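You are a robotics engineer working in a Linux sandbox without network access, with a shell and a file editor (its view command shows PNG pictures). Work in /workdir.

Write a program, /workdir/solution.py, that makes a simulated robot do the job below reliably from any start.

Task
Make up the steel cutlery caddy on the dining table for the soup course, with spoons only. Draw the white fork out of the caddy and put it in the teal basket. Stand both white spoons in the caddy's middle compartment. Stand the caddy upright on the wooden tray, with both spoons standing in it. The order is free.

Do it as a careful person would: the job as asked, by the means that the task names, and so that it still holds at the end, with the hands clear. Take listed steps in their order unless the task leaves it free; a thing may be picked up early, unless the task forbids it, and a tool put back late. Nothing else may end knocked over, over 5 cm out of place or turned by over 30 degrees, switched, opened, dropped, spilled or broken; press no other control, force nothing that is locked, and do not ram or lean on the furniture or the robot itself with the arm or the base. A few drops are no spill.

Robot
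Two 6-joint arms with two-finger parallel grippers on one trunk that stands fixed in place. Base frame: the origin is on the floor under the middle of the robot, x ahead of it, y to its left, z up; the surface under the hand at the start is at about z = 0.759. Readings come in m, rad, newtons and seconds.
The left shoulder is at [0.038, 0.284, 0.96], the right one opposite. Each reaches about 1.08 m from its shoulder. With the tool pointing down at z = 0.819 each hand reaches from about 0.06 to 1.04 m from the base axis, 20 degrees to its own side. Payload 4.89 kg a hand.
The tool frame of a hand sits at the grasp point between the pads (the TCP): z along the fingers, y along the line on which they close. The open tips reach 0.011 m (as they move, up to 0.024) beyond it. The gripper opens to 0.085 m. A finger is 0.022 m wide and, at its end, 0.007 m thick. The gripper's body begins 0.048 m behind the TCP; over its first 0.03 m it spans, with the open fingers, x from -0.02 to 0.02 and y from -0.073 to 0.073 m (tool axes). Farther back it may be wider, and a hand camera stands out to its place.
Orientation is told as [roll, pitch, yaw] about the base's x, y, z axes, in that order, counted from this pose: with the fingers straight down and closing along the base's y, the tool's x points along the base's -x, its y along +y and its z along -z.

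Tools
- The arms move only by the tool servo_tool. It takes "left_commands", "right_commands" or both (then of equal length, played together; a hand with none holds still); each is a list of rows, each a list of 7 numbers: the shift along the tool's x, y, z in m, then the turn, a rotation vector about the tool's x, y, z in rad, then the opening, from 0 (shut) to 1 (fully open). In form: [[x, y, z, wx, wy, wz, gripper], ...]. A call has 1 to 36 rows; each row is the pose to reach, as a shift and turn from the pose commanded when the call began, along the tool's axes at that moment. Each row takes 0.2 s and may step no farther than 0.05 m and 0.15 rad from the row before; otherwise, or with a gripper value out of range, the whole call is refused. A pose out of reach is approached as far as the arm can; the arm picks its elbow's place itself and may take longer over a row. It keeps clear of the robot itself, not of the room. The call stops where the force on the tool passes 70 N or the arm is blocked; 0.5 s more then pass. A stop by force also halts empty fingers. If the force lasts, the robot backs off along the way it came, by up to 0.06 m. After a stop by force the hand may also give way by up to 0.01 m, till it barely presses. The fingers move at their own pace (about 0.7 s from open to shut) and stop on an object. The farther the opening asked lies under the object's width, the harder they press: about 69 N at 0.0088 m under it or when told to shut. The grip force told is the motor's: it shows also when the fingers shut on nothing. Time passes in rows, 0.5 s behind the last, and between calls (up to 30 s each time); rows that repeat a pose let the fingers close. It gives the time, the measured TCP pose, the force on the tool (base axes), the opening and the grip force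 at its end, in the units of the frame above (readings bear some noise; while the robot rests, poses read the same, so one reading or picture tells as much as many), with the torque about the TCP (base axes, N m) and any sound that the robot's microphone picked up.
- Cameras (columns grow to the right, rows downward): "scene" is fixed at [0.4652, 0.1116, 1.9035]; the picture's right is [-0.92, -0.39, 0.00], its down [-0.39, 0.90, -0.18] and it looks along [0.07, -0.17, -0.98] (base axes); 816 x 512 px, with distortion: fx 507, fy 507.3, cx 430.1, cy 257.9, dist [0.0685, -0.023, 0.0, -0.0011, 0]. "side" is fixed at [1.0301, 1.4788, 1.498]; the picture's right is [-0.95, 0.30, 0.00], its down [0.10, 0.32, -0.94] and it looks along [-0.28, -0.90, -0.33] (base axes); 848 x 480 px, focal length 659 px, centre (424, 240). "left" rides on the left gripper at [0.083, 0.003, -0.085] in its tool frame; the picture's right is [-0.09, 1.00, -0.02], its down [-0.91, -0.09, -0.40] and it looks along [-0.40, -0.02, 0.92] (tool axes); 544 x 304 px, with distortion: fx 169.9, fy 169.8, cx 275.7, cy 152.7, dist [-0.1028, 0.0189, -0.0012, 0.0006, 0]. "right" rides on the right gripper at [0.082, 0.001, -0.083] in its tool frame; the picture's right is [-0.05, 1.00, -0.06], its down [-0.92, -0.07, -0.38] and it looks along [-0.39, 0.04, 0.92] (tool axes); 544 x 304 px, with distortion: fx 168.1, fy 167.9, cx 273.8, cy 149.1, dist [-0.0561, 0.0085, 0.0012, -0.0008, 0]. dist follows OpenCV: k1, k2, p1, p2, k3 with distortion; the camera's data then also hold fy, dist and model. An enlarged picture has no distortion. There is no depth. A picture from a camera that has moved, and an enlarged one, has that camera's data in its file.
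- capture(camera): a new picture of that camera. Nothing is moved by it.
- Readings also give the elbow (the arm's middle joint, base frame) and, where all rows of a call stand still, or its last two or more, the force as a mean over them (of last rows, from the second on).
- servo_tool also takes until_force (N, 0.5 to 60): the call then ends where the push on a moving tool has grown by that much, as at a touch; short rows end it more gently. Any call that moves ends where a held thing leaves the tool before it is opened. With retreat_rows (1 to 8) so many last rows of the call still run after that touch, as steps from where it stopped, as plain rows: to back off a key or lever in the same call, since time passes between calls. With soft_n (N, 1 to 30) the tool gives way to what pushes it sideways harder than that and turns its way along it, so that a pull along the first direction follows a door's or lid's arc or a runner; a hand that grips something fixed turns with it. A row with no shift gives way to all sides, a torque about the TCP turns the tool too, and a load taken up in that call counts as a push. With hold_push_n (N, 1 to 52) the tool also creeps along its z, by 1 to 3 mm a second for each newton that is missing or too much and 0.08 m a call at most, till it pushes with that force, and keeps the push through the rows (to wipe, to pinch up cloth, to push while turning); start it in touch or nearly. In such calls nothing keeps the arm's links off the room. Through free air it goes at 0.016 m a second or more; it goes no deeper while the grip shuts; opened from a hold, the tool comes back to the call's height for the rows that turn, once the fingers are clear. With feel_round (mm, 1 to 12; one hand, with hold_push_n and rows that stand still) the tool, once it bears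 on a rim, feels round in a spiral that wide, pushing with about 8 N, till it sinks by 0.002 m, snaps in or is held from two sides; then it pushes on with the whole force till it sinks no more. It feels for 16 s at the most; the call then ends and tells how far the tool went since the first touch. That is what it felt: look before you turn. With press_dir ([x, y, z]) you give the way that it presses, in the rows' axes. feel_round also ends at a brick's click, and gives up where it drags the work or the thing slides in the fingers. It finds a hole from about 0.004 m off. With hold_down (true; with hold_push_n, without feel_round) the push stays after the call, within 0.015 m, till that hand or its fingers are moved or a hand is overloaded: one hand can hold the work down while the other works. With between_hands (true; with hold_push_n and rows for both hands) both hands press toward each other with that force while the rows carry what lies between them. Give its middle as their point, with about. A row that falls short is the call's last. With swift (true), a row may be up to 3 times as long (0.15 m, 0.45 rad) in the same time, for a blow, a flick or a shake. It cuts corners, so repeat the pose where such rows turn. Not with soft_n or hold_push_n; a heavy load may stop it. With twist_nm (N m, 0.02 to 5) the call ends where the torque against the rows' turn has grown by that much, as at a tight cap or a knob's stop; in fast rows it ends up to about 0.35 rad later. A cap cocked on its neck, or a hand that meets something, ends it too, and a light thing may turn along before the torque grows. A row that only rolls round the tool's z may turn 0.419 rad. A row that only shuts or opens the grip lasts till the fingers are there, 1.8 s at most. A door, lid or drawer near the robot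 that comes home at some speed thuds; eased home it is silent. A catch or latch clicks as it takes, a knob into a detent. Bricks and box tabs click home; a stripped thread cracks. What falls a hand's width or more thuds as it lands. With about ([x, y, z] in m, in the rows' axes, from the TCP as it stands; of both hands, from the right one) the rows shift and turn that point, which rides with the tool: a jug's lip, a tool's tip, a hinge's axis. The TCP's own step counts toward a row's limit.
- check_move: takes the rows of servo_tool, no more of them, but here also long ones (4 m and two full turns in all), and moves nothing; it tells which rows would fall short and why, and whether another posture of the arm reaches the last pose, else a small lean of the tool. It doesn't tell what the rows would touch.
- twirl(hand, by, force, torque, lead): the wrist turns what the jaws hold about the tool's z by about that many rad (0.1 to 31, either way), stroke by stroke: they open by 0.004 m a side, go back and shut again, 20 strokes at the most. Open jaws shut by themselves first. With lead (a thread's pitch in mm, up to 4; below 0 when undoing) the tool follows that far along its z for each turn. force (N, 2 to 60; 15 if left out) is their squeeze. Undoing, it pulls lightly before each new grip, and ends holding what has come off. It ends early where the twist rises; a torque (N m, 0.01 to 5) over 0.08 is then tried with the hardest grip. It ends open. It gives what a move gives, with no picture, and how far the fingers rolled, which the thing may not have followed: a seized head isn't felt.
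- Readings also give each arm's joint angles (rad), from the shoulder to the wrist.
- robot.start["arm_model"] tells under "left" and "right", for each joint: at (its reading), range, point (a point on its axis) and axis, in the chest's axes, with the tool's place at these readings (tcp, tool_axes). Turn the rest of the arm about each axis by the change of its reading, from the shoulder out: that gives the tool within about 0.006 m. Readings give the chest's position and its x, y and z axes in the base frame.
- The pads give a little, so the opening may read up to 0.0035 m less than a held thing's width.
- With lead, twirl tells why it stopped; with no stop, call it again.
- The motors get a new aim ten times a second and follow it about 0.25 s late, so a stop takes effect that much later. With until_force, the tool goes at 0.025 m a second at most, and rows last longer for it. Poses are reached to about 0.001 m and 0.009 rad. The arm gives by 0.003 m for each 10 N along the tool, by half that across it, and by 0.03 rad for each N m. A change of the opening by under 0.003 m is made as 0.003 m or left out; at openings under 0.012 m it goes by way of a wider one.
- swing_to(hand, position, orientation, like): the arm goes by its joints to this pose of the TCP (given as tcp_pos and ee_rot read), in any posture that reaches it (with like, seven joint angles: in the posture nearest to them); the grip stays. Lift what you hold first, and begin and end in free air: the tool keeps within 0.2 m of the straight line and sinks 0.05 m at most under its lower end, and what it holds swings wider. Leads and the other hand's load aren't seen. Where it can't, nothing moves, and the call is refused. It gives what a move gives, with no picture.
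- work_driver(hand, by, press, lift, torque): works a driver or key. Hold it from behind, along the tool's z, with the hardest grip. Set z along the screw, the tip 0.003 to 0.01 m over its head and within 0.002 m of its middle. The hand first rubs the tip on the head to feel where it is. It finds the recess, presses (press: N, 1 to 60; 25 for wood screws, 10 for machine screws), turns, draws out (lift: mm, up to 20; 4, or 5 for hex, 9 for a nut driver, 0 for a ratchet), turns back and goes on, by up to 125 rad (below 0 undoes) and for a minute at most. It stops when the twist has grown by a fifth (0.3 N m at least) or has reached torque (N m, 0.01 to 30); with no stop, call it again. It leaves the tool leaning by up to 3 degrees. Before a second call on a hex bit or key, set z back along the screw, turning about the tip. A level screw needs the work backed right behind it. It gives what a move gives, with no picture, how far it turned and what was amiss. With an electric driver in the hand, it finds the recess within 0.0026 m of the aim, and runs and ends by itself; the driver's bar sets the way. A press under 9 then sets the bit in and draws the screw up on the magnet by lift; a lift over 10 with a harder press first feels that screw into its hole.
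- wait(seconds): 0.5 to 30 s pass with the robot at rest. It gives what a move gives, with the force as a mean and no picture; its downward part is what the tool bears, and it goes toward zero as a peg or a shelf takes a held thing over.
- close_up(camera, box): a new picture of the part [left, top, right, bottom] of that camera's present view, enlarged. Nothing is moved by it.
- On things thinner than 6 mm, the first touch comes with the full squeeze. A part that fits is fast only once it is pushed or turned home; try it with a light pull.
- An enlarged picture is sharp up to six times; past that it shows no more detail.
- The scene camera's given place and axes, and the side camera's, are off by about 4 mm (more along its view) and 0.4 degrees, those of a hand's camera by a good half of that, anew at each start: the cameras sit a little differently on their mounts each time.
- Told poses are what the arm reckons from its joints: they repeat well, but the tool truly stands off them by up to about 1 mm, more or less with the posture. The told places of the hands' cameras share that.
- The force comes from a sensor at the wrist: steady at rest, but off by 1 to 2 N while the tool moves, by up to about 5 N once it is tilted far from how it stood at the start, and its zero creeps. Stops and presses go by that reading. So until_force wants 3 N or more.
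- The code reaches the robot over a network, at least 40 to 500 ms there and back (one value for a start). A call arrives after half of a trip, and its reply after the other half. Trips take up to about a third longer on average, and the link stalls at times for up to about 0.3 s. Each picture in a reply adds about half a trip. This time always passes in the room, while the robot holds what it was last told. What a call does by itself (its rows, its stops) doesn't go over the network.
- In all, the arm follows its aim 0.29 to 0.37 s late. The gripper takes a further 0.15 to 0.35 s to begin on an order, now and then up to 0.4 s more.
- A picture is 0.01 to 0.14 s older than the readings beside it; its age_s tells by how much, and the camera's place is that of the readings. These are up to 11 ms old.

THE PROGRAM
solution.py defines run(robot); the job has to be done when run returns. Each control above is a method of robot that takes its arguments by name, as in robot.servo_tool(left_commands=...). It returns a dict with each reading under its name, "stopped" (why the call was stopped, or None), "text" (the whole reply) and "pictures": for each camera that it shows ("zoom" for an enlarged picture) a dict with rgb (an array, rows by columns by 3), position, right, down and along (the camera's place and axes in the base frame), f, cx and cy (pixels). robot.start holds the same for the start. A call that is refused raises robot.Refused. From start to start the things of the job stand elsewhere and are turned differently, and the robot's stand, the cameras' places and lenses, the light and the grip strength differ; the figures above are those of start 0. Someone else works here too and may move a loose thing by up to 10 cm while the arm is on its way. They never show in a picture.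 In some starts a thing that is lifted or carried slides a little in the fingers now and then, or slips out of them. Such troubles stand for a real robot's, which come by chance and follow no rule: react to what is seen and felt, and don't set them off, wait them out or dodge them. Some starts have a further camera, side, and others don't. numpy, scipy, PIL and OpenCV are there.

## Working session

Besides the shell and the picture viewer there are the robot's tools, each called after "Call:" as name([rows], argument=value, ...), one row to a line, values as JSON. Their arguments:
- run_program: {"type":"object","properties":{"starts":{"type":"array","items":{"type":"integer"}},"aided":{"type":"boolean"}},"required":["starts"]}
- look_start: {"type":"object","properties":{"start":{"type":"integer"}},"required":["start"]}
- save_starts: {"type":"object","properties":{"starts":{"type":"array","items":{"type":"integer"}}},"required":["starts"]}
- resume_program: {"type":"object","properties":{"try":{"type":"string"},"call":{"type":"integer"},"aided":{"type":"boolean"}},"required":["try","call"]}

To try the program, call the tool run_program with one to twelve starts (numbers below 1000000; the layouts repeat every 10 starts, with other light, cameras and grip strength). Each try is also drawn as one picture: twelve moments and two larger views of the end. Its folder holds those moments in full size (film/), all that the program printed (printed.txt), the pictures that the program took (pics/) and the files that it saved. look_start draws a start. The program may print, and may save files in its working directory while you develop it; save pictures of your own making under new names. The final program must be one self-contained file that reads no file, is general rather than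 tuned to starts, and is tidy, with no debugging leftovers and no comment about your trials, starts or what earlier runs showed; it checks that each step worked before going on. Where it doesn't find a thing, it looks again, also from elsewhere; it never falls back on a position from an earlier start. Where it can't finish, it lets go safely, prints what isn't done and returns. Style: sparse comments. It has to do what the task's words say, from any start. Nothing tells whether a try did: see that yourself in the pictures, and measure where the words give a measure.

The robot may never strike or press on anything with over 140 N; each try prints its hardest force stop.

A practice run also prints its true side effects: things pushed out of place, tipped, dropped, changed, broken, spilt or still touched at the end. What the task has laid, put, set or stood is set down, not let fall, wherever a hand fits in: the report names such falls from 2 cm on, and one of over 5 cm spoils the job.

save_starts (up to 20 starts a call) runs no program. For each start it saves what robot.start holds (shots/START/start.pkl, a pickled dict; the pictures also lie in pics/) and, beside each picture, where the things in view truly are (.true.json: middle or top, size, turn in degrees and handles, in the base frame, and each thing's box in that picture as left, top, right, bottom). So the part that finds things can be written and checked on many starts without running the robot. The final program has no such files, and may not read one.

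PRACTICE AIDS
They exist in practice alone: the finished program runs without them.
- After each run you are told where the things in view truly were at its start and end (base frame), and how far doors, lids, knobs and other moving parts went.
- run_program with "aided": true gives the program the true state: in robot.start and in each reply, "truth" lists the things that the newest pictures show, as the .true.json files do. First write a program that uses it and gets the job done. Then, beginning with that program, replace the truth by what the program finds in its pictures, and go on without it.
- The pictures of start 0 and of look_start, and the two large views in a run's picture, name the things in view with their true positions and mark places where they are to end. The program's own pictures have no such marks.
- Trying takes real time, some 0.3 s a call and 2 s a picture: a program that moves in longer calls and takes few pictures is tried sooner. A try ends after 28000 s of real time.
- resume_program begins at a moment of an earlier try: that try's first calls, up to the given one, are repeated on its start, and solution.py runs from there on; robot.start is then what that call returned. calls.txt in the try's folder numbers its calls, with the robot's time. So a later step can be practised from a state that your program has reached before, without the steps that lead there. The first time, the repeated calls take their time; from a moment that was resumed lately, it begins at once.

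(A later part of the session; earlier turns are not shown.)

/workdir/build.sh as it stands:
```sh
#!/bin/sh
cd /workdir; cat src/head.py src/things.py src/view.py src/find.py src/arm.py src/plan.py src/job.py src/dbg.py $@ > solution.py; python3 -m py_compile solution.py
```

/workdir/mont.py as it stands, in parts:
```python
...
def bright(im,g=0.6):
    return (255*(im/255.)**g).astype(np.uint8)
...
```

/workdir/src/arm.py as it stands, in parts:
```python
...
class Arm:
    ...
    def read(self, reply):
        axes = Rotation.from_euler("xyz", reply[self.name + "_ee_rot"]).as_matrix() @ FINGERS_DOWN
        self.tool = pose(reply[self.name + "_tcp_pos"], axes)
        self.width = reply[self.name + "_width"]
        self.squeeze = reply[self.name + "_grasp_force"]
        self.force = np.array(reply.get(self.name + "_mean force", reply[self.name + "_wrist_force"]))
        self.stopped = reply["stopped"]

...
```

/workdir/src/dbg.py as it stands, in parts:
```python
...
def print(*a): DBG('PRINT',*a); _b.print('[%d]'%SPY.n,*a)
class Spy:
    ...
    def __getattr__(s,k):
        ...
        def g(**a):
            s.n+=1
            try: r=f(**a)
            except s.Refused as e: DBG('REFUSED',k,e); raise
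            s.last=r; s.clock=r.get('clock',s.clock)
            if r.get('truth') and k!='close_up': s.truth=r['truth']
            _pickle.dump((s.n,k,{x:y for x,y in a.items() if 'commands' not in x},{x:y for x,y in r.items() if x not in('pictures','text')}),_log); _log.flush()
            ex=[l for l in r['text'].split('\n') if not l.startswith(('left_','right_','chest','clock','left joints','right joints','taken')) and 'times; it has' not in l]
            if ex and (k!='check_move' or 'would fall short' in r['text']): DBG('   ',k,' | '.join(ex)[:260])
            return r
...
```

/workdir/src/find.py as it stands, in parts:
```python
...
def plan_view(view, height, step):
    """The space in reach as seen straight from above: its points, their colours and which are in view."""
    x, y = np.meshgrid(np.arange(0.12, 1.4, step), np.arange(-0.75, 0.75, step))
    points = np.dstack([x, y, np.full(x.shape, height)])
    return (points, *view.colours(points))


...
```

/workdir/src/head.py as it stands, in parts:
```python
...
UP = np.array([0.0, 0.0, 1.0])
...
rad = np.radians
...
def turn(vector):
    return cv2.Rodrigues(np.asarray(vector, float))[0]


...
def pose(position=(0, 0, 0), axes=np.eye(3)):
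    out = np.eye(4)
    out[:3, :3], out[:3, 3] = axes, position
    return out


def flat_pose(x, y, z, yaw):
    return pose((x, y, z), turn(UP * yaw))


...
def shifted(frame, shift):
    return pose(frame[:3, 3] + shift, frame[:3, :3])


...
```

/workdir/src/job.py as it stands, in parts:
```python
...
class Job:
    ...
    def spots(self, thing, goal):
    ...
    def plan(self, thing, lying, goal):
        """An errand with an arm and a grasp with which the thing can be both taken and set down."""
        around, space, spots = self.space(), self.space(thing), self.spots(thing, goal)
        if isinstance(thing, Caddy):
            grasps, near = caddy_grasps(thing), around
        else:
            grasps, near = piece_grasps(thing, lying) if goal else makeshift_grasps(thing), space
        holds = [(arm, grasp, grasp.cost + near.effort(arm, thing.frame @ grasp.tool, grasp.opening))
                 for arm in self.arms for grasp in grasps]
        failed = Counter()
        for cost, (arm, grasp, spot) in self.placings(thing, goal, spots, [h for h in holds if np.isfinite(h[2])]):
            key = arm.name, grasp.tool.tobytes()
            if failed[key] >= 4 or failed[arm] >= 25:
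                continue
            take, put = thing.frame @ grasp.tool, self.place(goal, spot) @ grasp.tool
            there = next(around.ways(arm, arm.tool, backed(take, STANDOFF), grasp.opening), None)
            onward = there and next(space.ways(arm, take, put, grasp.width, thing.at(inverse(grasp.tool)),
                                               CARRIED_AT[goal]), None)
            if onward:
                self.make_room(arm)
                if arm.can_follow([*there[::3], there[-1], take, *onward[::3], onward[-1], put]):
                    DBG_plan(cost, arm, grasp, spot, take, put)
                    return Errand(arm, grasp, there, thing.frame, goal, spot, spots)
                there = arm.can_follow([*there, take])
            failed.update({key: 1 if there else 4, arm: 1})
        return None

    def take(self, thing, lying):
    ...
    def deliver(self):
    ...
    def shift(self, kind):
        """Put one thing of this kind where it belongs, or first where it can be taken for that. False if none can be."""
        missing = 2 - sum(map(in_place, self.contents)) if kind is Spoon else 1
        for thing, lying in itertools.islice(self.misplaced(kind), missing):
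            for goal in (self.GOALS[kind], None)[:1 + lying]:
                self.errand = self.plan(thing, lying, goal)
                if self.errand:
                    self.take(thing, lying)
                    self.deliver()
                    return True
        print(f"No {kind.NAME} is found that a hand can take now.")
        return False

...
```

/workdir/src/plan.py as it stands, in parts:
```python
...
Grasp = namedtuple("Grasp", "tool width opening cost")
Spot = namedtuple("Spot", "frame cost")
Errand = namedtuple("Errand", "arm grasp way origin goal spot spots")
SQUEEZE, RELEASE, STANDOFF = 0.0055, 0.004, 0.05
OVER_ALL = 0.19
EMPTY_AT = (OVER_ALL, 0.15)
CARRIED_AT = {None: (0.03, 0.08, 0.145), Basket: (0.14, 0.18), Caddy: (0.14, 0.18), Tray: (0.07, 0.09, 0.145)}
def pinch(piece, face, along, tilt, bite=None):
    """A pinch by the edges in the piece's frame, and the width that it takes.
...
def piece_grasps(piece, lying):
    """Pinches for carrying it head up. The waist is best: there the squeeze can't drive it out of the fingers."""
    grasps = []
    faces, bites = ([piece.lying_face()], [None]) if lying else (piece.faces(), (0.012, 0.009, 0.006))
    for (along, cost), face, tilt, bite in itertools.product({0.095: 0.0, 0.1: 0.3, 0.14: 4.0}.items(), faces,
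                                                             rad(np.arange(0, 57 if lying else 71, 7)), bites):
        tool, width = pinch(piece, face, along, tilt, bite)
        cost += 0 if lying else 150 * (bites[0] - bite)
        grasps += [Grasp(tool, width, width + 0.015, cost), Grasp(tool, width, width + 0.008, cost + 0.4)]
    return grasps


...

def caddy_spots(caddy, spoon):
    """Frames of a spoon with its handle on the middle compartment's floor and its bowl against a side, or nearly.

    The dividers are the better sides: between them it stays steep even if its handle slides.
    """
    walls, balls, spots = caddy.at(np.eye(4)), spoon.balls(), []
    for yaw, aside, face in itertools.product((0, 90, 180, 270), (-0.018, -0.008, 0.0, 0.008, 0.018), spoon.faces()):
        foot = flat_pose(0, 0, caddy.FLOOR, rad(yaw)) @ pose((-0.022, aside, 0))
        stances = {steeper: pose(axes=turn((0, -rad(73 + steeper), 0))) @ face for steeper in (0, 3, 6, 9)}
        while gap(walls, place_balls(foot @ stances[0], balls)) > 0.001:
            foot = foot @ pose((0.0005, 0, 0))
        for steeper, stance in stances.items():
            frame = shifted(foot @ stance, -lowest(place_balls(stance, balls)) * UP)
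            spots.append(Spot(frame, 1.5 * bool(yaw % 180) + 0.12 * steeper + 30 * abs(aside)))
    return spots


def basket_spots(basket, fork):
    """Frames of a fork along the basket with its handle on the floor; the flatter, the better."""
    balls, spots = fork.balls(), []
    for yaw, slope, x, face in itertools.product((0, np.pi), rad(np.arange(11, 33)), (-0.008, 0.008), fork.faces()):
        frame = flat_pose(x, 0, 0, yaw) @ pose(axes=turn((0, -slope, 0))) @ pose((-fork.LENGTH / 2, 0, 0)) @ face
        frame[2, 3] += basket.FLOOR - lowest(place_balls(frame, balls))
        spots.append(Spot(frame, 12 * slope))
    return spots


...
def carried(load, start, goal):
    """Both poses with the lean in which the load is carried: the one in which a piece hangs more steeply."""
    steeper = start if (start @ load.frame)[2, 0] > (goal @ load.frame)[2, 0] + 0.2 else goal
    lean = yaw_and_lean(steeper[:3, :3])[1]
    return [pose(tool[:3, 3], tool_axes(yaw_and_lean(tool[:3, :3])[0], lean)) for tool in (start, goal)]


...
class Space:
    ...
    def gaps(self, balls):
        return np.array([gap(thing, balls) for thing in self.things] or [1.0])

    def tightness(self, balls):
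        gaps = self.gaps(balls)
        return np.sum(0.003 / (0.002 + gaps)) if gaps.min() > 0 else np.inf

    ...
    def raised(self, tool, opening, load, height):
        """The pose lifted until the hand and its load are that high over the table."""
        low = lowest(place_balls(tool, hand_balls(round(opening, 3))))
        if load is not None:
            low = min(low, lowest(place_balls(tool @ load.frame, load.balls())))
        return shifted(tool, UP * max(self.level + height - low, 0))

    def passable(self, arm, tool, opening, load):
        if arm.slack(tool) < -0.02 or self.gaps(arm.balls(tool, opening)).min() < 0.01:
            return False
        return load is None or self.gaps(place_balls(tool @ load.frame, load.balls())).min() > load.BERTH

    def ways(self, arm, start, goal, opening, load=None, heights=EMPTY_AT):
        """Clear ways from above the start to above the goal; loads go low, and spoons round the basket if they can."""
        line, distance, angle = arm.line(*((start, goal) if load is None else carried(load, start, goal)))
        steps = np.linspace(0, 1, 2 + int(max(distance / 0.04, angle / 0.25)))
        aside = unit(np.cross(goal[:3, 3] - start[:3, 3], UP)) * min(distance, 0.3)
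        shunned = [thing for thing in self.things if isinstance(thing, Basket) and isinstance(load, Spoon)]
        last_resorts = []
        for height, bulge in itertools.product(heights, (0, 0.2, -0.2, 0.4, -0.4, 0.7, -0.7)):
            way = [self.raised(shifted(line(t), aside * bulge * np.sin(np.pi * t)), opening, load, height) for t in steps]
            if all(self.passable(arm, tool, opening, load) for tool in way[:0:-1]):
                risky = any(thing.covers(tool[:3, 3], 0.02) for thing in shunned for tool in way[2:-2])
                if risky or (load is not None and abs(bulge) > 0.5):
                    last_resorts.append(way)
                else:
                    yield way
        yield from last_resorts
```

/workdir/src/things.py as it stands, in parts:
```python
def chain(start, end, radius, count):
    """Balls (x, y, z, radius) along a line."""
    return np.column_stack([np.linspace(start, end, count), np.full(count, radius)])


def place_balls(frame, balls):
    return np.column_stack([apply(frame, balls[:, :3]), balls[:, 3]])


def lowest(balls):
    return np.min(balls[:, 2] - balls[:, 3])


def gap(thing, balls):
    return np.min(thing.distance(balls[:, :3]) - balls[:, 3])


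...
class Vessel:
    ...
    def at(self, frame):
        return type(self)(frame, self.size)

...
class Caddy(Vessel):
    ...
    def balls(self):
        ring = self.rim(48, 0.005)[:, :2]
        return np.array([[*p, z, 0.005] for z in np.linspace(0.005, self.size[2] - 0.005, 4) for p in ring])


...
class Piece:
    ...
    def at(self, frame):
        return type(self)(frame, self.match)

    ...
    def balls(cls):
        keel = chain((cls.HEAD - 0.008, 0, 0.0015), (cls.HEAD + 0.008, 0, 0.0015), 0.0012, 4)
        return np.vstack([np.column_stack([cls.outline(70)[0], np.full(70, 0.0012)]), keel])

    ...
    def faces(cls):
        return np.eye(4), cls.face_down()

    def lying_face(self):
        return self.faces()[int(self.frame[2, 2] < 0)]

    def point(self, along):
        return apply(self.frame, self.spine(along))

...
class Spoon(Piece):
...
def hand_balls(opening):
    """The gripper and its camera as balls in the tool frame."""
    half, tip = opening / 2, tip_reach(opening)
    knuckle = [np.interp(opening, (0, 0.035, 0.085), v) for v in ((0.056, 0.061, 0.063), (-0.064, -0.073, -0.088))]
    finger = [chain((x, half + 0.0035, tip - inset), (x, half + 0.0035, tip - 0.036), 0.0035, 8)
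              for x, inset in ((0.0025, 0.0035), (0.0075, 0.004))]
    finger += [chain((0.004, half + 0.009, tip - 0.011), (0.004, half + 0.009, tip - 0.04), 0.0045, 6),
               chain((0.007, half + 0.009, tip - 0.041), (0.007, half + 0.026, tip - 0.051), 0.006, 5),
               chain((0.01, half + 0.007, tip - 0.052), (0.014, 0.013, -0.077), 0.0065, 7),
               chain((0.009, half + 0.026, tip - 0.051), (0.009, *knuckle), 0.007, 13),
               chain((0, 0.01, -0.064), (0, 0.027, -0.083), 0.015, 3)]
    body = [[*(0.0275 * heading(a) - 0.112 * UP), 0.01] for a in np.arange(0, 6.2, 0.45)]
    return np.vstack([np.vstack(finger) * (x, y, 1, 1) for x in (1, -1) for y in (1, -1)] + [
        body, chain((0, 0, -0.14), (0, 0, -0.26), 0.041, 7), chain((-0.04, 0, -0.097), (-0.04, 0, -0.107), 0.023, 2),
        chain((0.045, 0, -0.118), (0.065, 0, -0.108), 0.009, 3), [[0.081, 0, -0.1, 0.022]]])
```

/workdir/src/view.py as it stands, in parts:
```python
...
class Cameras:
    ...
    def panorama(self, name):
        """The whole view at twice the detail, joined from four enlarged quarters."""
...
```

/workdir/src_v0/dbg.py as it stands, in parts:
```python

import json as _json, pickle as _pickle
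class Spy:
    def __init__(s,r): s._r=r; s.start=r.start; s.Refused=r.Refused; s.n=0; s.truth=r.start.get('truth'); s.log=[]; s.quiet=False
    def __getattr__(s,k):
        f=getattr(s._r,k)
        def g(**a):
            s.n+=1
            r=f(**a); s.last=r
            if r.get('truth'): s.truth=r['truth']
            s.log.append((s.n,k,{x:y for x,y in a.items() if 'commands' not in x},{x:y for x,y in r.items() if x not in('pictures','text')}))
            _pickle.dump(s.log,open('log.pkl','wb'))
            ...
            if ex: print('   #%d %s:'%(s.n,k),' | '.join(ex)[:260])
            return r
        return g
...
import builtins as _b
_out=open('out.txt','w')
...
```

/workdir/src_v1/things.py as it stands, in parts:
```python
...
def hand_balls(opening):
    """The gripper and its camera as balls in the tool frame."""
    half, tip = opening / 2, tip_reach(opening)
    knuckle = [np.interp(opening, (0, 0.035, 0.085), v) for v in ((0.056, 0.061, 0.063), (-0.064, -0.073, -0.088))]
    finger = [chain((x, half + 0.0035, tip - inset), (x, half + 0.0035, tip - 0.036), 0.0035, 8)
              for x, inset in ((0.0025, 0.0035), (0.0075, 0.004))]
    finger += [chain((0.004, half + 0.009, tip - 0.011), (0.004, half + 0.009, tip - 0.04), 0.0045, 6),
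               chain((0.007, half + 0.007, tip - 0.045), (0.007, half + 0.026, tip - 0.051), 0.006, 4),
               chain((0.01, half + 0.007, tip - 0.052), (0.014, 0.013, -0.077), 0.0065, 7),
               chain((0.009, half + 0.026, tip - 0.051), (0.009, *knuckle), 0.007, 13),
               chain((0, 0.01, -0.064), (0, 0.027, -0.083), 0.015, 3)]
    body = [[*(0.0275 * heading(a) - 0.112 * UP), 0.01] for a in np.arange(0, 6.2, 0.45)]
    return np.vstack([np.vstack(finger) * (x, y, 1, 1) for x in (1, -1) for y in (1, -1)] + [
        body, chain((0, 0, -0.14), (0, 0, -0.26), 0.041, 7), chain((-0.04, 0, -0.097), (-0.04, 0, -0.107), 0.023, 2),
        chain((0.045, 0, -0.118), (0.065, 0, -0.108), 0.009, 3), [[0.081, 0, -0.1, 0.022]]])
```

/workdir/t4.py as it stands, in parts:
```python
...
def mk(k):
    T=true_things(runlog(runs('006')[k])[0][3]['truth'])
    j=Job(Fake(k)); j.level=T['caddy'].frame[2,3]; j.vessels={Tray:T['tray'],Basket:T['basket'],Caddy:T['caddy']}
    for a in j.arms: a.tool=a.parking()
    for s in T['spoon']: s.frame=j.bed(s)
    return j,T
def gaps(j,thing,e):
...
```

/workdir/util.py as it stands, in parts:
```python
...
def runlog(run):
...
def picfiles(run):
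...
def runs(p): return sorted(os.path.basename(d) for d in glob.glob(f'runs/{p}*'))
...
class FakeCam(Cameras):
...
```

```bash
cd /workdir && python3 - <<'EOF'
t=open('src/things.py').read()
t=t.replace("chain((0.007, half + 0.007, tip - 0.045), (0.007, half + 0.026, tip - 0.051), 0.006, 4)","chain((0.007, half + 0.009, tip - 0.041), (0.007, half + 0.026, tip - 0.051), 0.006, 5)")
open('src/things.py','w').write(t)
EOF
cat > t8.py <<'EOF'
from t4 import *
ims=[]
for k in range(10):
    run=runs('006')[k]; log=runlog(run); f=picfiles(run)
    ns=[l[0] for l in log if l[1]=='close_up' and l[2]['camera']=='scene'][:4]
    view=FakeCam(run,[f[n] for n in ns]).panorama('scene')
    j,T=mk(k)
    pts,col,seen=plan_view(view,j.level,0.0035)
    im=bright(col[:,:,::-1].clip(0,255))*seen[...,None]
    im=np.ascontiguousarray(im.transpose(1,0,2)[::-1,::-1]).astype(np.uint8)
    px=lambda p:(int((0.75-p[1])/0.0035),int((1.4-p[0])/0.0035))
    for i,s in enumerate(T['spoon']): cv2.arrowedLine(im,px(s.point(0)),px(s.point(.157)),(0,0,255) if i==0 else (255,0,0),1)
    cv2.putText(im,str(k),(5,20),0,0.7,(0,255,255),2); ims.append(im)
ims+=[ims[0]*0]*2
cv2.imwrite('v/a.png',np.vstack([np.hstack(ims[i:i+4]) for i in (0,4,8)]))
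EOF
python3 t8.py
```

```text
(no output)
```

View /workdir/v/a.png

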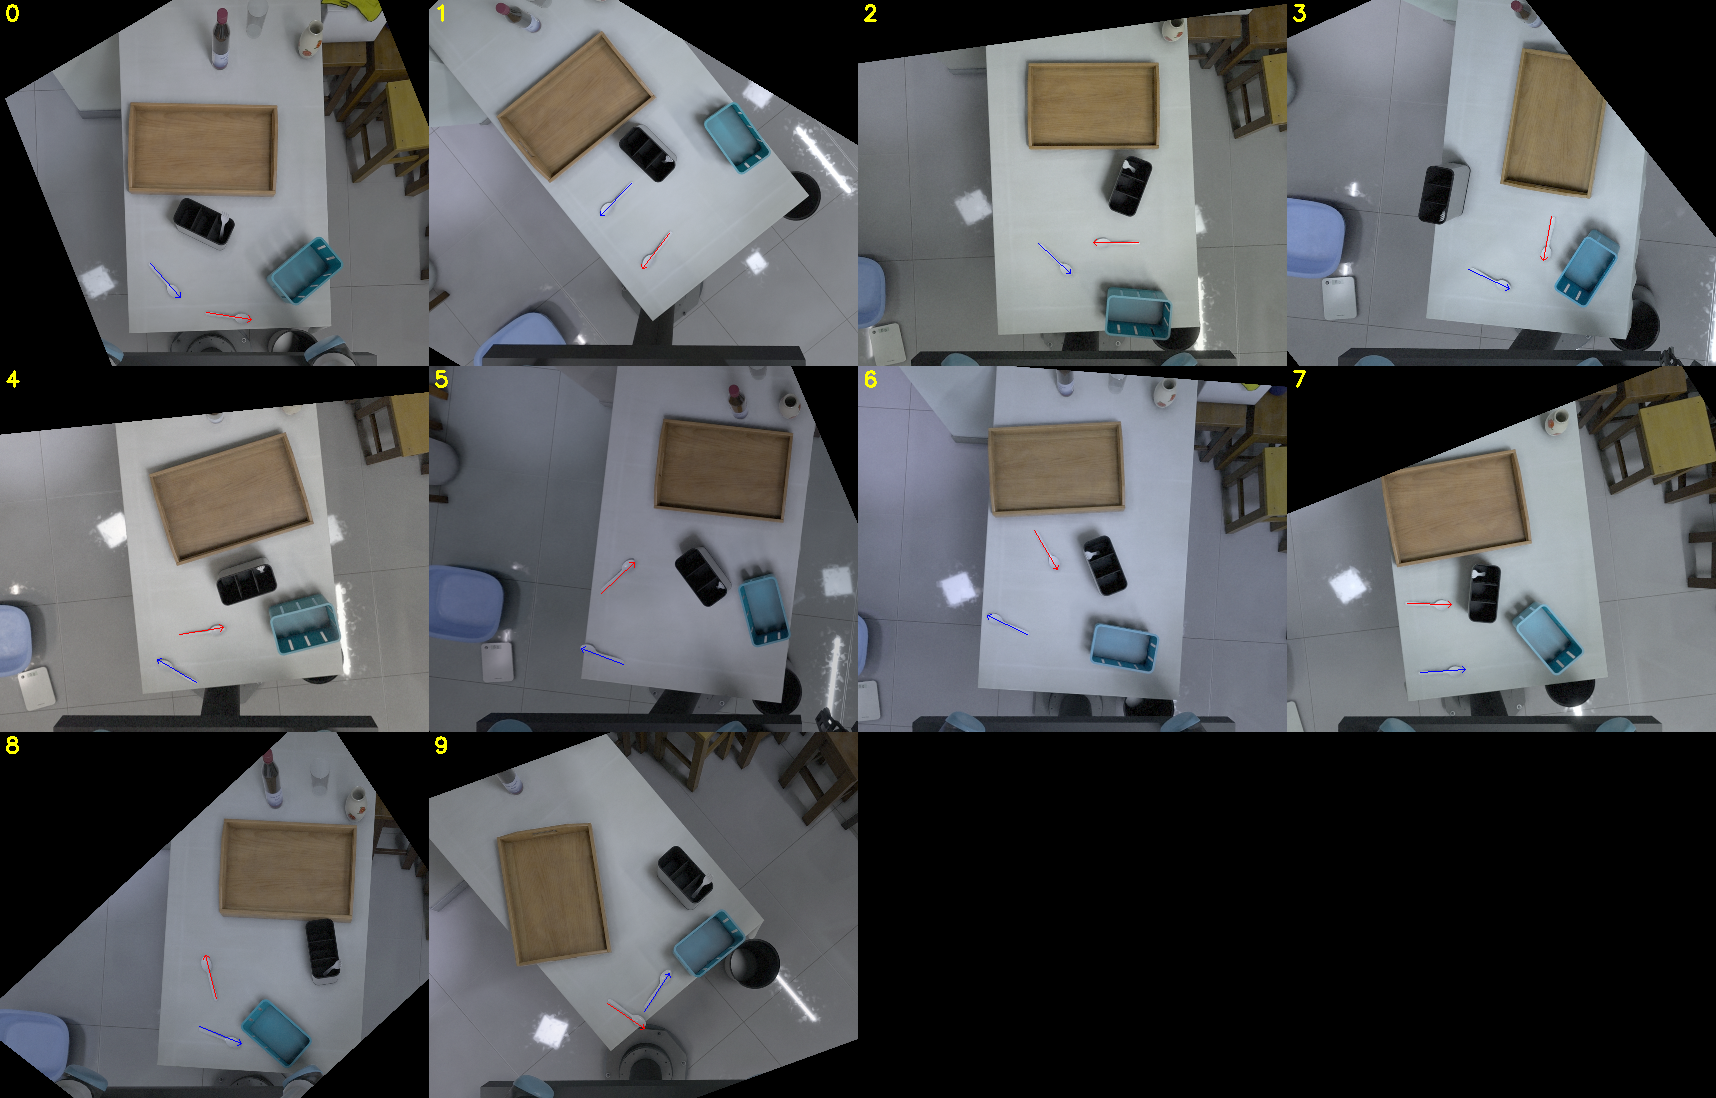

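```bash
cd /workdir && python3 - <<'EOF'
p=open('src/plan.py').read()
def rep(a,b):
    global p
    assert a in p,a
    p=p.replace(a,b)
rep('"arm grasp way origin goal spot spots"','"cost arm grasp way origin goal spot spots"')
rep('OVER_ALL = 0.19\n','AWKWARD = 6.0\nOVER_ALL = 0.19\n')
i=p.index('    faces, bites = '); k=p.index('    return grasps',i)
p=p[:i]+'''    faces, bites = ([piece.lying_face()], [None]) if lying else (piece.faces(), (0.012, 0.009, 0.006))
    places, tilts = {0.095: 0.0, 0.1: 0.3, 0.14: 2 * AWKWARD}, rad(np.arange(0, 61 if lying else 73, 6))
    for (along, cost), face, tilt, bite in itertools.product(places.items(), faces, tilts, bites):
        tool, width = pinch(piece, face, along, tilt, bite)
        cost += 0 if lying else 150 * (bites[0] - bite)
        grasps += [Grasp(tool, width, width + 0.013, cost), Grasp(tool, width, width + 0.008, cost + 0.4)]
'''+p[k:]
i=p.index('    walls, balls, spots = caddy.at'); k=p.index('    return spots',i)
p=p[:i]+'''    walls, balls, spots = caddy.at(np.eye(4)), spoon.balls(), []
    for yaw, aside, face in itertools.product((0, 90, 180, 270), (-0.018, -0.008, 0.0, 0.008, 0.018), spoon.faces()):
        foot = flat_pose(0, 0, caddy.FLOOR, rad(yaw)) @ pose((-0.022, aside, 0))
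        while gap(walls, place_balls(foot @ reared(73) @ face, balls)) > 0.001:
            foot = foot @ pose((0.0005, 0, 0))
        for steeper, short in itertools.product((2, 5, 8), (0.0, 0.005, 0.01)):
            stance = reared(73 + steeper) @ face
            frame = shifted(foot @ stance, (short - lowest(place_balls(stance, balls))) * UP)
            spots.append(Spot(frame, AWKWARD * bool(yaw % 180) + 0.1 * steeper + 30 * abs(aside) + 60 * short))
'''+p[k:]
rep('''def caddy_spots(''','''def reared(degrees):
    return pose(axes=turn((0, -rad(degrees), 0)))


def caddy_spots(''')
rep('''rad(np.arange(11, 33)), (-0.008, 0.008), fork.faces()):
        frame = flat_pose(x, 0, 0, yaw) @ pose(axes=turn((0, -slope, 0))) @ pose((-fork.LENGTH / 2, 0, 0)) @ face''','''range(11, 31), (0.0, -0.012), fork.faces()):
        frame = flat_pose(0, 0, 0, yaw) @ pose((x, 0, 0)) @ reared(slope) @ pose((-fork.LENGTH / 2, 0, 0)) @ face''')
rep('Spot(frame, 12 * slope)','Spot(frame, 0.3 * (slope - 24))')
open('src/plan.py','w').write(p)
p=open('src/job.py').read()
rep('Errand(arm, grasp','Errand(cost, arm, grasp')
rep('''            for goal in (self.GOALS[kind], None)[:1 + lying]:
                self.errand = self.plan(thing, lying, goal)
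                if self.errand:
                    self.take(thing, lying)
                    self.deliver()
                    return True
''','''            errand = self.plan(thing, lying, self.GOALS[kind])
            just_laid = self.errand is not None and self.errand.goal is None
            if lying and (errand is None or (errand.cost > AWKWARD and not just_laid)):
                errand = self.plan(thing, lying, None) or errand
            if errand:
                self.errand = errand
                self.take(thing, lying)
                self.deliver()
                return True
''')
open('src/job.py','w').write(p)
t=open('t4.py').read()
i=t.index("    for s in T['spoon']:\n        p=")
t=t[:i]+'''    for s in T['spoon'][::-1 if os.environ.get('REV') else 1]:
        p=gaps(j,s,j.plan(s,True,Caddy))
        if not p or p.cost>AWKWARD:
            r=j.plan(s,True,None); print('   relocate',r is not None)
            if r: s=Spoon(r.spot.frame); p=gaps(j,s,j.plan(s,True,Caddy))
        if not p: print('SPOON FAIL'); continue
        f=p.spot.frame; el=np.degrees(np.arcsin(f[2,0])); f=f@reared((73-el)*np.sign(f[2,2])); f[2,3]=0.0095
        j.contents.append(Spoon(f))
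    j.plan(C,False,Tray) or print('CADDY FAIL'); print('%.0fs'%(time.time()-t0))
'''
open('t4.py','w').write(t)
EOF
cat > t4all.sh <<'EOF'
#!/bin/sh
export OMP_NUM_THREADS=1
python3 t4.py 0 1 2 3 4 > /tmp/t4_a.txt 2>&1 &
python3 t4.py 5 6 7 8 9 > /tmp/t4_b.txt 2>&1; wait
cat /tmp/t4_a.txt /tmp/t4_b.txt | sed -E 's/ +/ /g; s/\. /\ /g; s/\.\]/]/g'
EOF
chmod +x t4all.sh; ./t4all.sh
```

```text
== layout 0
plan 4.20 right pad [91 0 15] tilt 48 open 0.018 lean 19 -> 23 slack 0.79 0.37 spot [74 -0 4] yaw 180 elev 25 face 1
 gaps take [129 150 1] put [221 1 221]
plan 1.58 left pad [81 0 13] tilt 54 open 0.022 lean 54 -> 21 slack 0.80 0.97 spot [ 4 0 10] yaw 0 elev 75 face 1
 gaps take [353 32 178] put [112 245 2]
plan 2.95 left pad [79 0 13] tilt 60 open 0.022 lean 60 -> 15 slack 0.25 1.03 spot [-4 0 15] yaw 180 elev 75 face 1
 gaps take [277 208 142 184] put [107 168 4 11]
plan 1.91 left pad [ 0 -43 100] tilt -0 open 0.018 lean 0 -> 0 slack 0.88 0.48 spot [0 0 9] yaw 180 elev 0 face 1
4s
== layout 1
FORK FAIL
plan 1.69 right pad [81 0 13] tilt 54 open 0.022 lean 54 -> 21 slack 0.36 0.64 spot [-4 0 10] yaw 180 elev 75 face 1
 gaps take [367 386 250] put [114 139 2]
plan 4.40 right pad [88 0 13] tilt 42 open 0.023 lean 42 -> 39 slack 0.57 0.97 spot [ -4 -18 20] yaw 180 elev 81 face 1
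 gaps take [133 381 161 206] put [132 125 2 7]
plan 2.83 left pad [ -4 -43 101] tilt 15 open 0.018 lean 15 -> 15 slack 0.37 0.48 spot [-70 0 9] yaw -90 elev 0 face 1
4s
== layout 2
plan 3.41 right pad [91 0 15] tilt 48 open 0.022 lean 21 -> 23 slack 1.09 0.27 spot [-74 0 4] yaw 0 elev 25 face 1
 gaps take [ 74 289 3] put [484 1 253]
plan 1.72 right pad [81 0 13] tilt 54 open 0.022 lean 54 -> 21 slack 0.56 0.30 spot [-4 0 10] yaw 180 elev 75 face 1
 gaps take [257 94 68] put [111 298 2]
plan 3.62 left pad [87 0 13] tilt 48 open 0.023 lean 48 -> 27 slack 0.46 0.65 spot [ 4 0 20] yaw 0 elev 75 face 1
 gaps take [367 18 201 268] put [119 194 2 5]
plan 3.61 right pad [ -4 -43 101] tilt 15 open 0.018 lean 15 -> 15 slack 0.96 0.32 spot [ 70 -72 9] yaw 0 elev 0 face 1
4s
== layout 3
plan 5.14 left pad [90 0 15] tilt 60 open 0.022 lean 7 -> 31 slack 0.99 0.19 spot [-72 0 4] yaw 0 elev 29 face 1
 gaps take [185 409 4] put [210 0 280]
plan 2.06 left pad [81 0 13] tilt 54 open 0.022 lean 54 -> 21 slack 0.30 0.91 spot [-4 0 10] yaw 180 elev 75 face 1
 gaps take [162 11 211] put [163 407 2]
plan 4.39 left pad [88 0 13] tilt 42 open 0.023 lean 42 -> 39 slack 0.64 0.69 spot [ -4 -18 20] yaw 180 elev 81 face 1
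 gaps take [295 93 236 329] put [188 403 2 7]
plan 2.02 right pad [ -4 43 101] tilt 15 open 0.018 lean 15 -> 15 slack 0.64 0.41 spot [0 0 9] yaw 0 elev 0 face 1
4s
== layout 4
plan 3.59 right pad [91 0 15] tilt 48 open 0.022 lean 21 -> 23 slack 0.81 0.46 spot [-86 0 4] yaw 0 elev 25 face 1
 gaps take [98 47 2] put [249 1 88]
plan 1.69 left pad [83 0 13] tilt 42 open 0.022 lean 42 -> 33 slack 0.85 1.12 spot [ 4 0 15] yaw 0 elev 75 face 1
 gaps take [200 50 62] put [105 100 2]
plan 2.98 left pad [79 0 13] tilt 60 open 0.022 lean 60 -> 15 slack 0.23 0.44 spot [-4 0 15] yaw 180 elev 75 face 1
 gaps take [286 338 265 365] put [104 86 4 11]
plan 2.31 right pad [ 0 -43 100] tilt -0 open 0.018 lean 0 -> 0 slack 0.96 0.40 spot [ 0 -48 9] yaw 0 elev 0 face 1
5s
== layout 5
plan 3.44 right pad [91 0 15] tilt 42 open 0.022 lean 27 -> 18 slack 0.65 0.70 spot [-87 0 4] yaw 0 elev 24 face 1
 gaps take [222 50 1] put [232 2 69]
plan 1.76 right pad [81 0 13] tilt 54 open 0.022 lean 54 -> 21 slack 0.69 0.67 spot [-4 0 10] yaw 180 elev 75 face 1
 gaps take [ 94 123 34] put [184 62 2]
plan 4.42 right pad [88 0 13] tilt 42 open 0.023 lean 42 -> 39 slack 0.56 0.45 spot [ -4 -18 20] yaw 180 elev 81 face 1
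 gaps take [439 371 325 354] put [206 55 2 7]
plan 2.54 right pad [ -8 43 102] tilt 30 open 0.018 lean 30 -> 30 slack 0.53 0.33 spot [0 0 9] yaw 120 elev 0 face 1
5s
== layout 6
plan 4.18 right pad [86 0 16] tilt 48 open 0.017 lean 19 -> 22 slack 0.92 0.56 spot [-74 0 4] yaw 0 elev 26 face 1
 gaps take [136 194 1] put [402 2 103]
plan 1.96 left pad [81 0 13] tilt 54 open 0.022 lean 54 -> 21 slack 0.52 0.86 spot [ 4 0 10] yaw 0 elev 75 face 1
 gaps take [108 31 31] put [178 90 2]
plan 2.99 left pad [79 0 13] tilt 60 open 0.022 lean 60 -> 15 slack 0.63 0.48 spot [-4 0 15] yaw 180 elev 75 face 1
 gaps take [278 280 317 363] put [156 162 4 11]
plan 3.73 left pad [ -4 43 101] tilt 15 open 0.018 lean 15 -> 15 slack 0.66 0.35 spot [-105 -72 9] yaw 180 elev 0 face 1
3s
== layout 7
plan 3.48 left pad [91 0 15] tilt 48 open 0.022 lean 21 -> 23 slack 0.95 1.10 spot [-86 0 4] yaw 0 elev 25 face 1
 gaps take [ 76 109 2] put [249 1 104]
plan 3.13 left pad [89 0 11] tilt 24 open 0.023 lean 24 -> 51 slack 0.69 0.55 spot [ 4 0 20] yaw 0 elev 75 face 1
 gaps take [103 169 19] put [124 70 1]
plan 2.96 left pad [79 0 13] tilt 60 open 0.022 lean 60 -> 15 slack 0.62 0.12 spot [-4 0 15] yaw 180 elev 75 face 1
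 gaps take [329 57 110 216] put [127 111 4 11]
plan 1.98 left pad [ 0 -43 100] tilt -0 open 0.018 lean 0 -> 0 slack 1.09 0.52 spot [0 0 9] yaw 180 elev 0 face 1
4s
== layout 8
plan 3.25 left pad [91 0 15] tilt 42 open 0.022 lean 27 -> 18 slack 0.47 1.00 spot [-75 0 4] yaw 0 elev 24 face 1
 gaps take [170 102 1] put [376 2 155]
plan 1.71 right pad [83 0 13] tilt 42 open 0.022 lean 42 -> 33 slack 0.67 0.29 spot [-4 0 15] yaw 180 elev 75 face 1
 gaps take [109 190 206] put [118 109 2]
plan 9.64 left pad [84 0 7] tilt -0 open 0.024 lean 0 -> 0 slack 0.53 0.84 spot [370 -78 766] yaw 8 elev 0 face 1
 relocate True
plan 3.07 right pad [79 0 13] tilt 60 open 0.022 lean 60 -> 15 slack 0.94 0.15 spot [ 4 0 15] yaw 0 elev 75 face 1
 gaps take [ 77 69 121 146] put [127 194 4 11]
plan 1.93 right pad [ 0 -43 100] tilt -0 open 0.018 lean 0 -> 0 slack 0.69 0.65 spot [0 0 9] yaw 180 elev 0 face 1
8s
== layout 9
plan 3.46 right pad [91 0 15] tilt 48 open 0.022 lean 21 -> 23 slack 0.98 0.95 spot [-86 0 4] yaw 0 elev 25 face 1
 gaps take [244 52 2] put [299 1 61]
plan 2.05 right pad [81 0 13] tilt 54 open 0.022 lean 54 -> 21 slack 0.10 0.95 spot [-4 0 10] yaw 180 elev 75 face 1
 gaps take [198 168 364] put [258 51 2]
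plan 14.42 left pad [84 0 7] tilt -0 open 0.024 lean 0 -> 0 slack 0.87 0.82 spot [579 85 751] yaw -124 elev 0 face 1
 relocate True
plan 4.72 right pad [88 0 13] tilt 42 open 0.023 lean 42 -> 39 slack 0.35 1.05 spot [-4 18 20] yaw 180 elev 81 face 1
 gaps take [120 53 226 306] put [281 19 2 7]
plan 2.63 left pad [28 8 97] tilt -0 open 0.018 lean 30 -> 30 slack 0.55 1.14 spot [0 0 9] yaw 180 elev 0 face 1
6s
```

```bash
cd /workdir && python3 - <<'EOF'
p=open('src/plan.py').read()
def rep(a,b):
    global p
    assert a in p,a
    p=p.replace(a,b)
rep('0.003 / (0.002 + gaps)','0.004 / (0.001 + gaps)')
rep('AWKWARD = 6.0','AWKWARD = 7.0')
i=p.index('        line, distance, angle = arm.line(*((start')
p=p[:i]+'''        if load is not None:
            yield from self.arcs(arm, *carried(load, start, goal), opening, load, heights)
        yield from self.arcs(arm, start, goal, opening, load, heights)

    def arcs(self, arm, start, goal, opening, load, heights):
        """The lowest and straightest come first, but a spoon goes round the basket if it can."""
        line, distance, angle = arm.line(start, goal)
'''+p[p.index('        steps = np.linspace(0, 1, 2 + int(max'):]
rep('"""Clear ways from above the start to above the goal; loads go low, and spoons round the basket if they can."""','"""Clear ways from above the start to above the goal."""')
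open('src/plan.py','w').write(p)
EOF
./t4all.sh | grep -v gaps; ./build.sh
```

```text
== layout 0
plan 5.51 right pad [91 0 15] tilt 54 open 0.018 lean 13 -> 25 slack 0.84 0.39 spot [72 -0 4] yaw 180 elev 29 face 1
plan 2.05 left pad [82 0 13] tilt 48 open 0.022 lean 48 -> 27 slack 0.83 0.97 spot [ 4 0 15] yaw 0 elev 75 face 1
plan 3.77 left pad [79 0 13] tilt 60 open 0.022 lean 60 -> 15 slack 0.25 1.03 spot [-4 0 15] yaw 180 elev 75 face 1
plan 2.25 left pad [ 0 -43 100] tilt -0 open 0.018 lean 0 -> 0 slack 0.88 0.48 spot [0 0 9] yaw 180 elev 0 face 1
4s
== layout 1
plan 4.74 right pad [91 0 15] tilt 48 open 0.022 lean 21 -> 21 slack 0.67 0.57 spot [-73 0 4] yaw 0 elev 27 face 1
plan 2.14 right pad [82 0 13] tilt 48 open 0.022 lean 48 -> 27 slack 0.47 0.75 spot [-4 0 15] yaw 180 elev 75 face 1
plan 5.46 right pad [88 0 13] tilt 42 open 0.023 lean 42 -> 39 slack 0.57 0.97 spot [ -4 -18 20] yaw 180 elev 81 face 1
plan 3.25 left pad [ -4 -43 101] tilt 15 open 0.018 lean 15 -> 15 slack 0.37 0.48 spot [-70 0 9] yaw -90 elev 0 face 1
3s
== layout 2
plan 4.48 right pad [91 0 15] tilt 48 open 0.022 lean 21 -> 21 slack 1.09 0.26 spot [-73 0 4] yaw 0 elev 27 face 1
plan 2.20 right pad [81 0 13] tilt 54 open 0.022 lean 54 -> 21 slack 0.56 0.30 spot [-4 0 15] yaw 180 elev 75 face 1
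plan 4.89 left pad [87 0 13] tilt 48 open 0.023 lean 48 -> 27 slack 0.46 0.65 spot [ 4 0 20] yaw 0 elev 75 face 1
plan 4.01 right pad [ -4 -43 101] tilt 15 open 0.018 lean 15 -> 15 slack 0.96 0.32 spot [ 70 -72 9] yaw 0 elev 0 face 1
4s
== layout 3
plan 5.09 left pad [91 0 15] tilt 48 open 0.018 lean 19 -> 21 slack 0.96 0.19 spot [-73 0 4] yaw 0 elev 27 face 1
plan 2.58 left pad [82 0 13] tilt 48 open 0.022 lean 48 -> 27 slack 0.34 0.84 spot [-4 0 15] yaw 180 elev 75 face 1
plan 5.43 left pad [88 0 13] tilt 42 open 0.023 lean 42 -> 39 slack 0.64 0.69 spot [ -4 -18 20] yaw 180 elev 81 face 1
plan 2.32 right pad [ -4 43 101] tilt 15 open 0.018 lean 15 -> 15 slack 0.64 0.41 spot [0 0 9] yaw 0 elev 0 face 1
3s
== layout 4
plan 4.72 right pad [91 0 15] tilt 48 open 0.022 lean 21 -> 21 slack 0.81 0.46 spot [-85 0 4] yaw 0 elev 27 face 1
plan 2.21 left pad [82 0 13] tilt 48 open 0.022 lean 48 -> 27 slack 0.80 1.12 spot [ 4 0 15] yaw 0 elev 75 face 1
plan 3.81 left pad [79 0 13] tilt 60 open 0.022 lean 60 -> 15 slack 0.23 0.44 spot [-4 0 15] yaw 180 elev 75 face 1
plan 2.67 right pad [ 0 -43 100] tilt -0 open 0.018 lean 0 -> 0 slack 0.96 0.40 spot [ 0 -48 9] yaw 0 elev 0 face 1
5s
== layout 5
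plan 4.57 right pad [91 0 15] tilt 48 open 0.022 lean 21 -> 21 slack 0.67 0.74 spot [-85 0 4] yaw 0 elev 27 face 1
plan 2.25 right pad [82 0 13] tilt 48 open 0.022 lean 48 -> 27 slack 0.73 0.61 spot [-4 0 15] yaw 180 elev 75 face 1
plan 5.47 right pad [88 0 13] tilt 42 open 0.023 lean 42 -> 39 slack 0.56 0.45 spot [ -4 -18 20] yaw 180 elev 81 face 1
plan 2.84 right pad [ -8 43 102] tilt 30 open 0.018 lean 30 -> 30 slack 0.53 0.33 spot [0 0 9] yaw 120 elev 0 face 1
5s
== layout 6
plan 6.27 right pad [86 0 16] tilt 48 open 0.017 lean 19 -> 21 slack 0.92 0.55 spot [-73 0 4] yaw 0 elev 27 face 1
plan 2.44 left pad [82 0 13] tilt 48 open 0.022 lean 48 -> 27 slack 0.61 0.90 spot [ 4 0 15] yaw 0 elev 75 face 1
plan 3.80 left pad [79 0 13] tilt 60 open 0.022 lean 60 -> 15 slack 0.63 0.48 spot [-4 0 15] yaw 180 elev 75 face 1
plan 4.13 left pad [ -4 43 101] tilt 15 open 0.018 lean 15 -> 15 slack 0.66 0.35 spot [-105 -72 9] yaw 180 elev 0 face 1
3s
== layout 7
plan 4.61 left pad [91 0 15] tilt 48 open 0.022 lean 21 -> 21 slack 0.95 1.11 spot [-85 0 4] yaw 0 elev 27 face 1
plan 4.68 left pad [89 0 11] tilt 24 open 0.023 lean 24 -> 51 slack 0.69 0.55 spot [ 4 0 20] yaw 0 elev 75 face 1
plan 3.80 left pad [79 0 13] tilt 60 open 0.022 lean 60 -> 15 slack 0.62 0.12 spot [-4 0 15] yaw 180 elev 75 face 1
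plan 2.33 left pad [ 0 -43 100] tilt -0 open 0.018 lean 0 -> 0 slack 1.09 0.52 spot [0 0 9] yaw 180 elev 0 face 1
4s
== layout 8
plan 4.44 left pad [91 0 15] tilt 48 open 0.022 lean 21 -> 21 slack 0.31 0.95 spot [-73 0 4] yaw 0 elev 27 face 1
plan 2.24 right pad [83 0 13] tilt 42 open 0.022 lean 42 -> 33 slack 0.67 0.29 spot [-4 0 15] yaw 180 elev 75 face 1
plan 12.31 left pad [84 0 7] tilt -0 open 0.024 lean 0 -> 0 slack 0.53 0.84 spot [370 -78 766] yaw 8 elev 0 face 1
 relocate True
plan 3.91 right pad [79 0 13] tilt 60 open 0.022 lean 60 -> 15 slack 0.94 0.15 spot [ 4 0 15] yaw 0 elev 75 face 1
plan 2.28 right pad [ 0 -43 100] tilt -0 open 0.018 lean 0 -> 0 slack 0.69 0.65 spot [0 0 9] yaw 180 elev 0 face 1
8s
== layout 9
plan 4.64 right pad [91 0 15] tilt 48 open 0.022 lean 21 -> 21 slack 0.98 0.93 spot [-85 0 4] yaw 0 elev 27 face 1
plan 2.51 right pad [82 0 13] tilt 48 open 0.022 lean 48 -> 27 slack 0.12 1.03 spot [-4 0 15] yaw 180 elev 75 face 1
plan 17.84 left pad [84 0 7] tilt -0 open 0.024 lean 0 -> 0 slack 0.87 0.30 spot [647 -9 751] yaw 176 elev 0 face 1
 relocate True
plan 5.69 right pad [87 0 13] tilt 48 open 0.023 lean 48 -> 33 slack 0.44 1.06 spot [-4 18 20] yaw 180 elev 81 face 1
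plan 2.99 left pad [28 8 97] tilt -0 open 0.018 lean 30 -> 30 slack 0.55 1.14 spot [0 0 9] yaw 180 elev 0 face 1
5s
```

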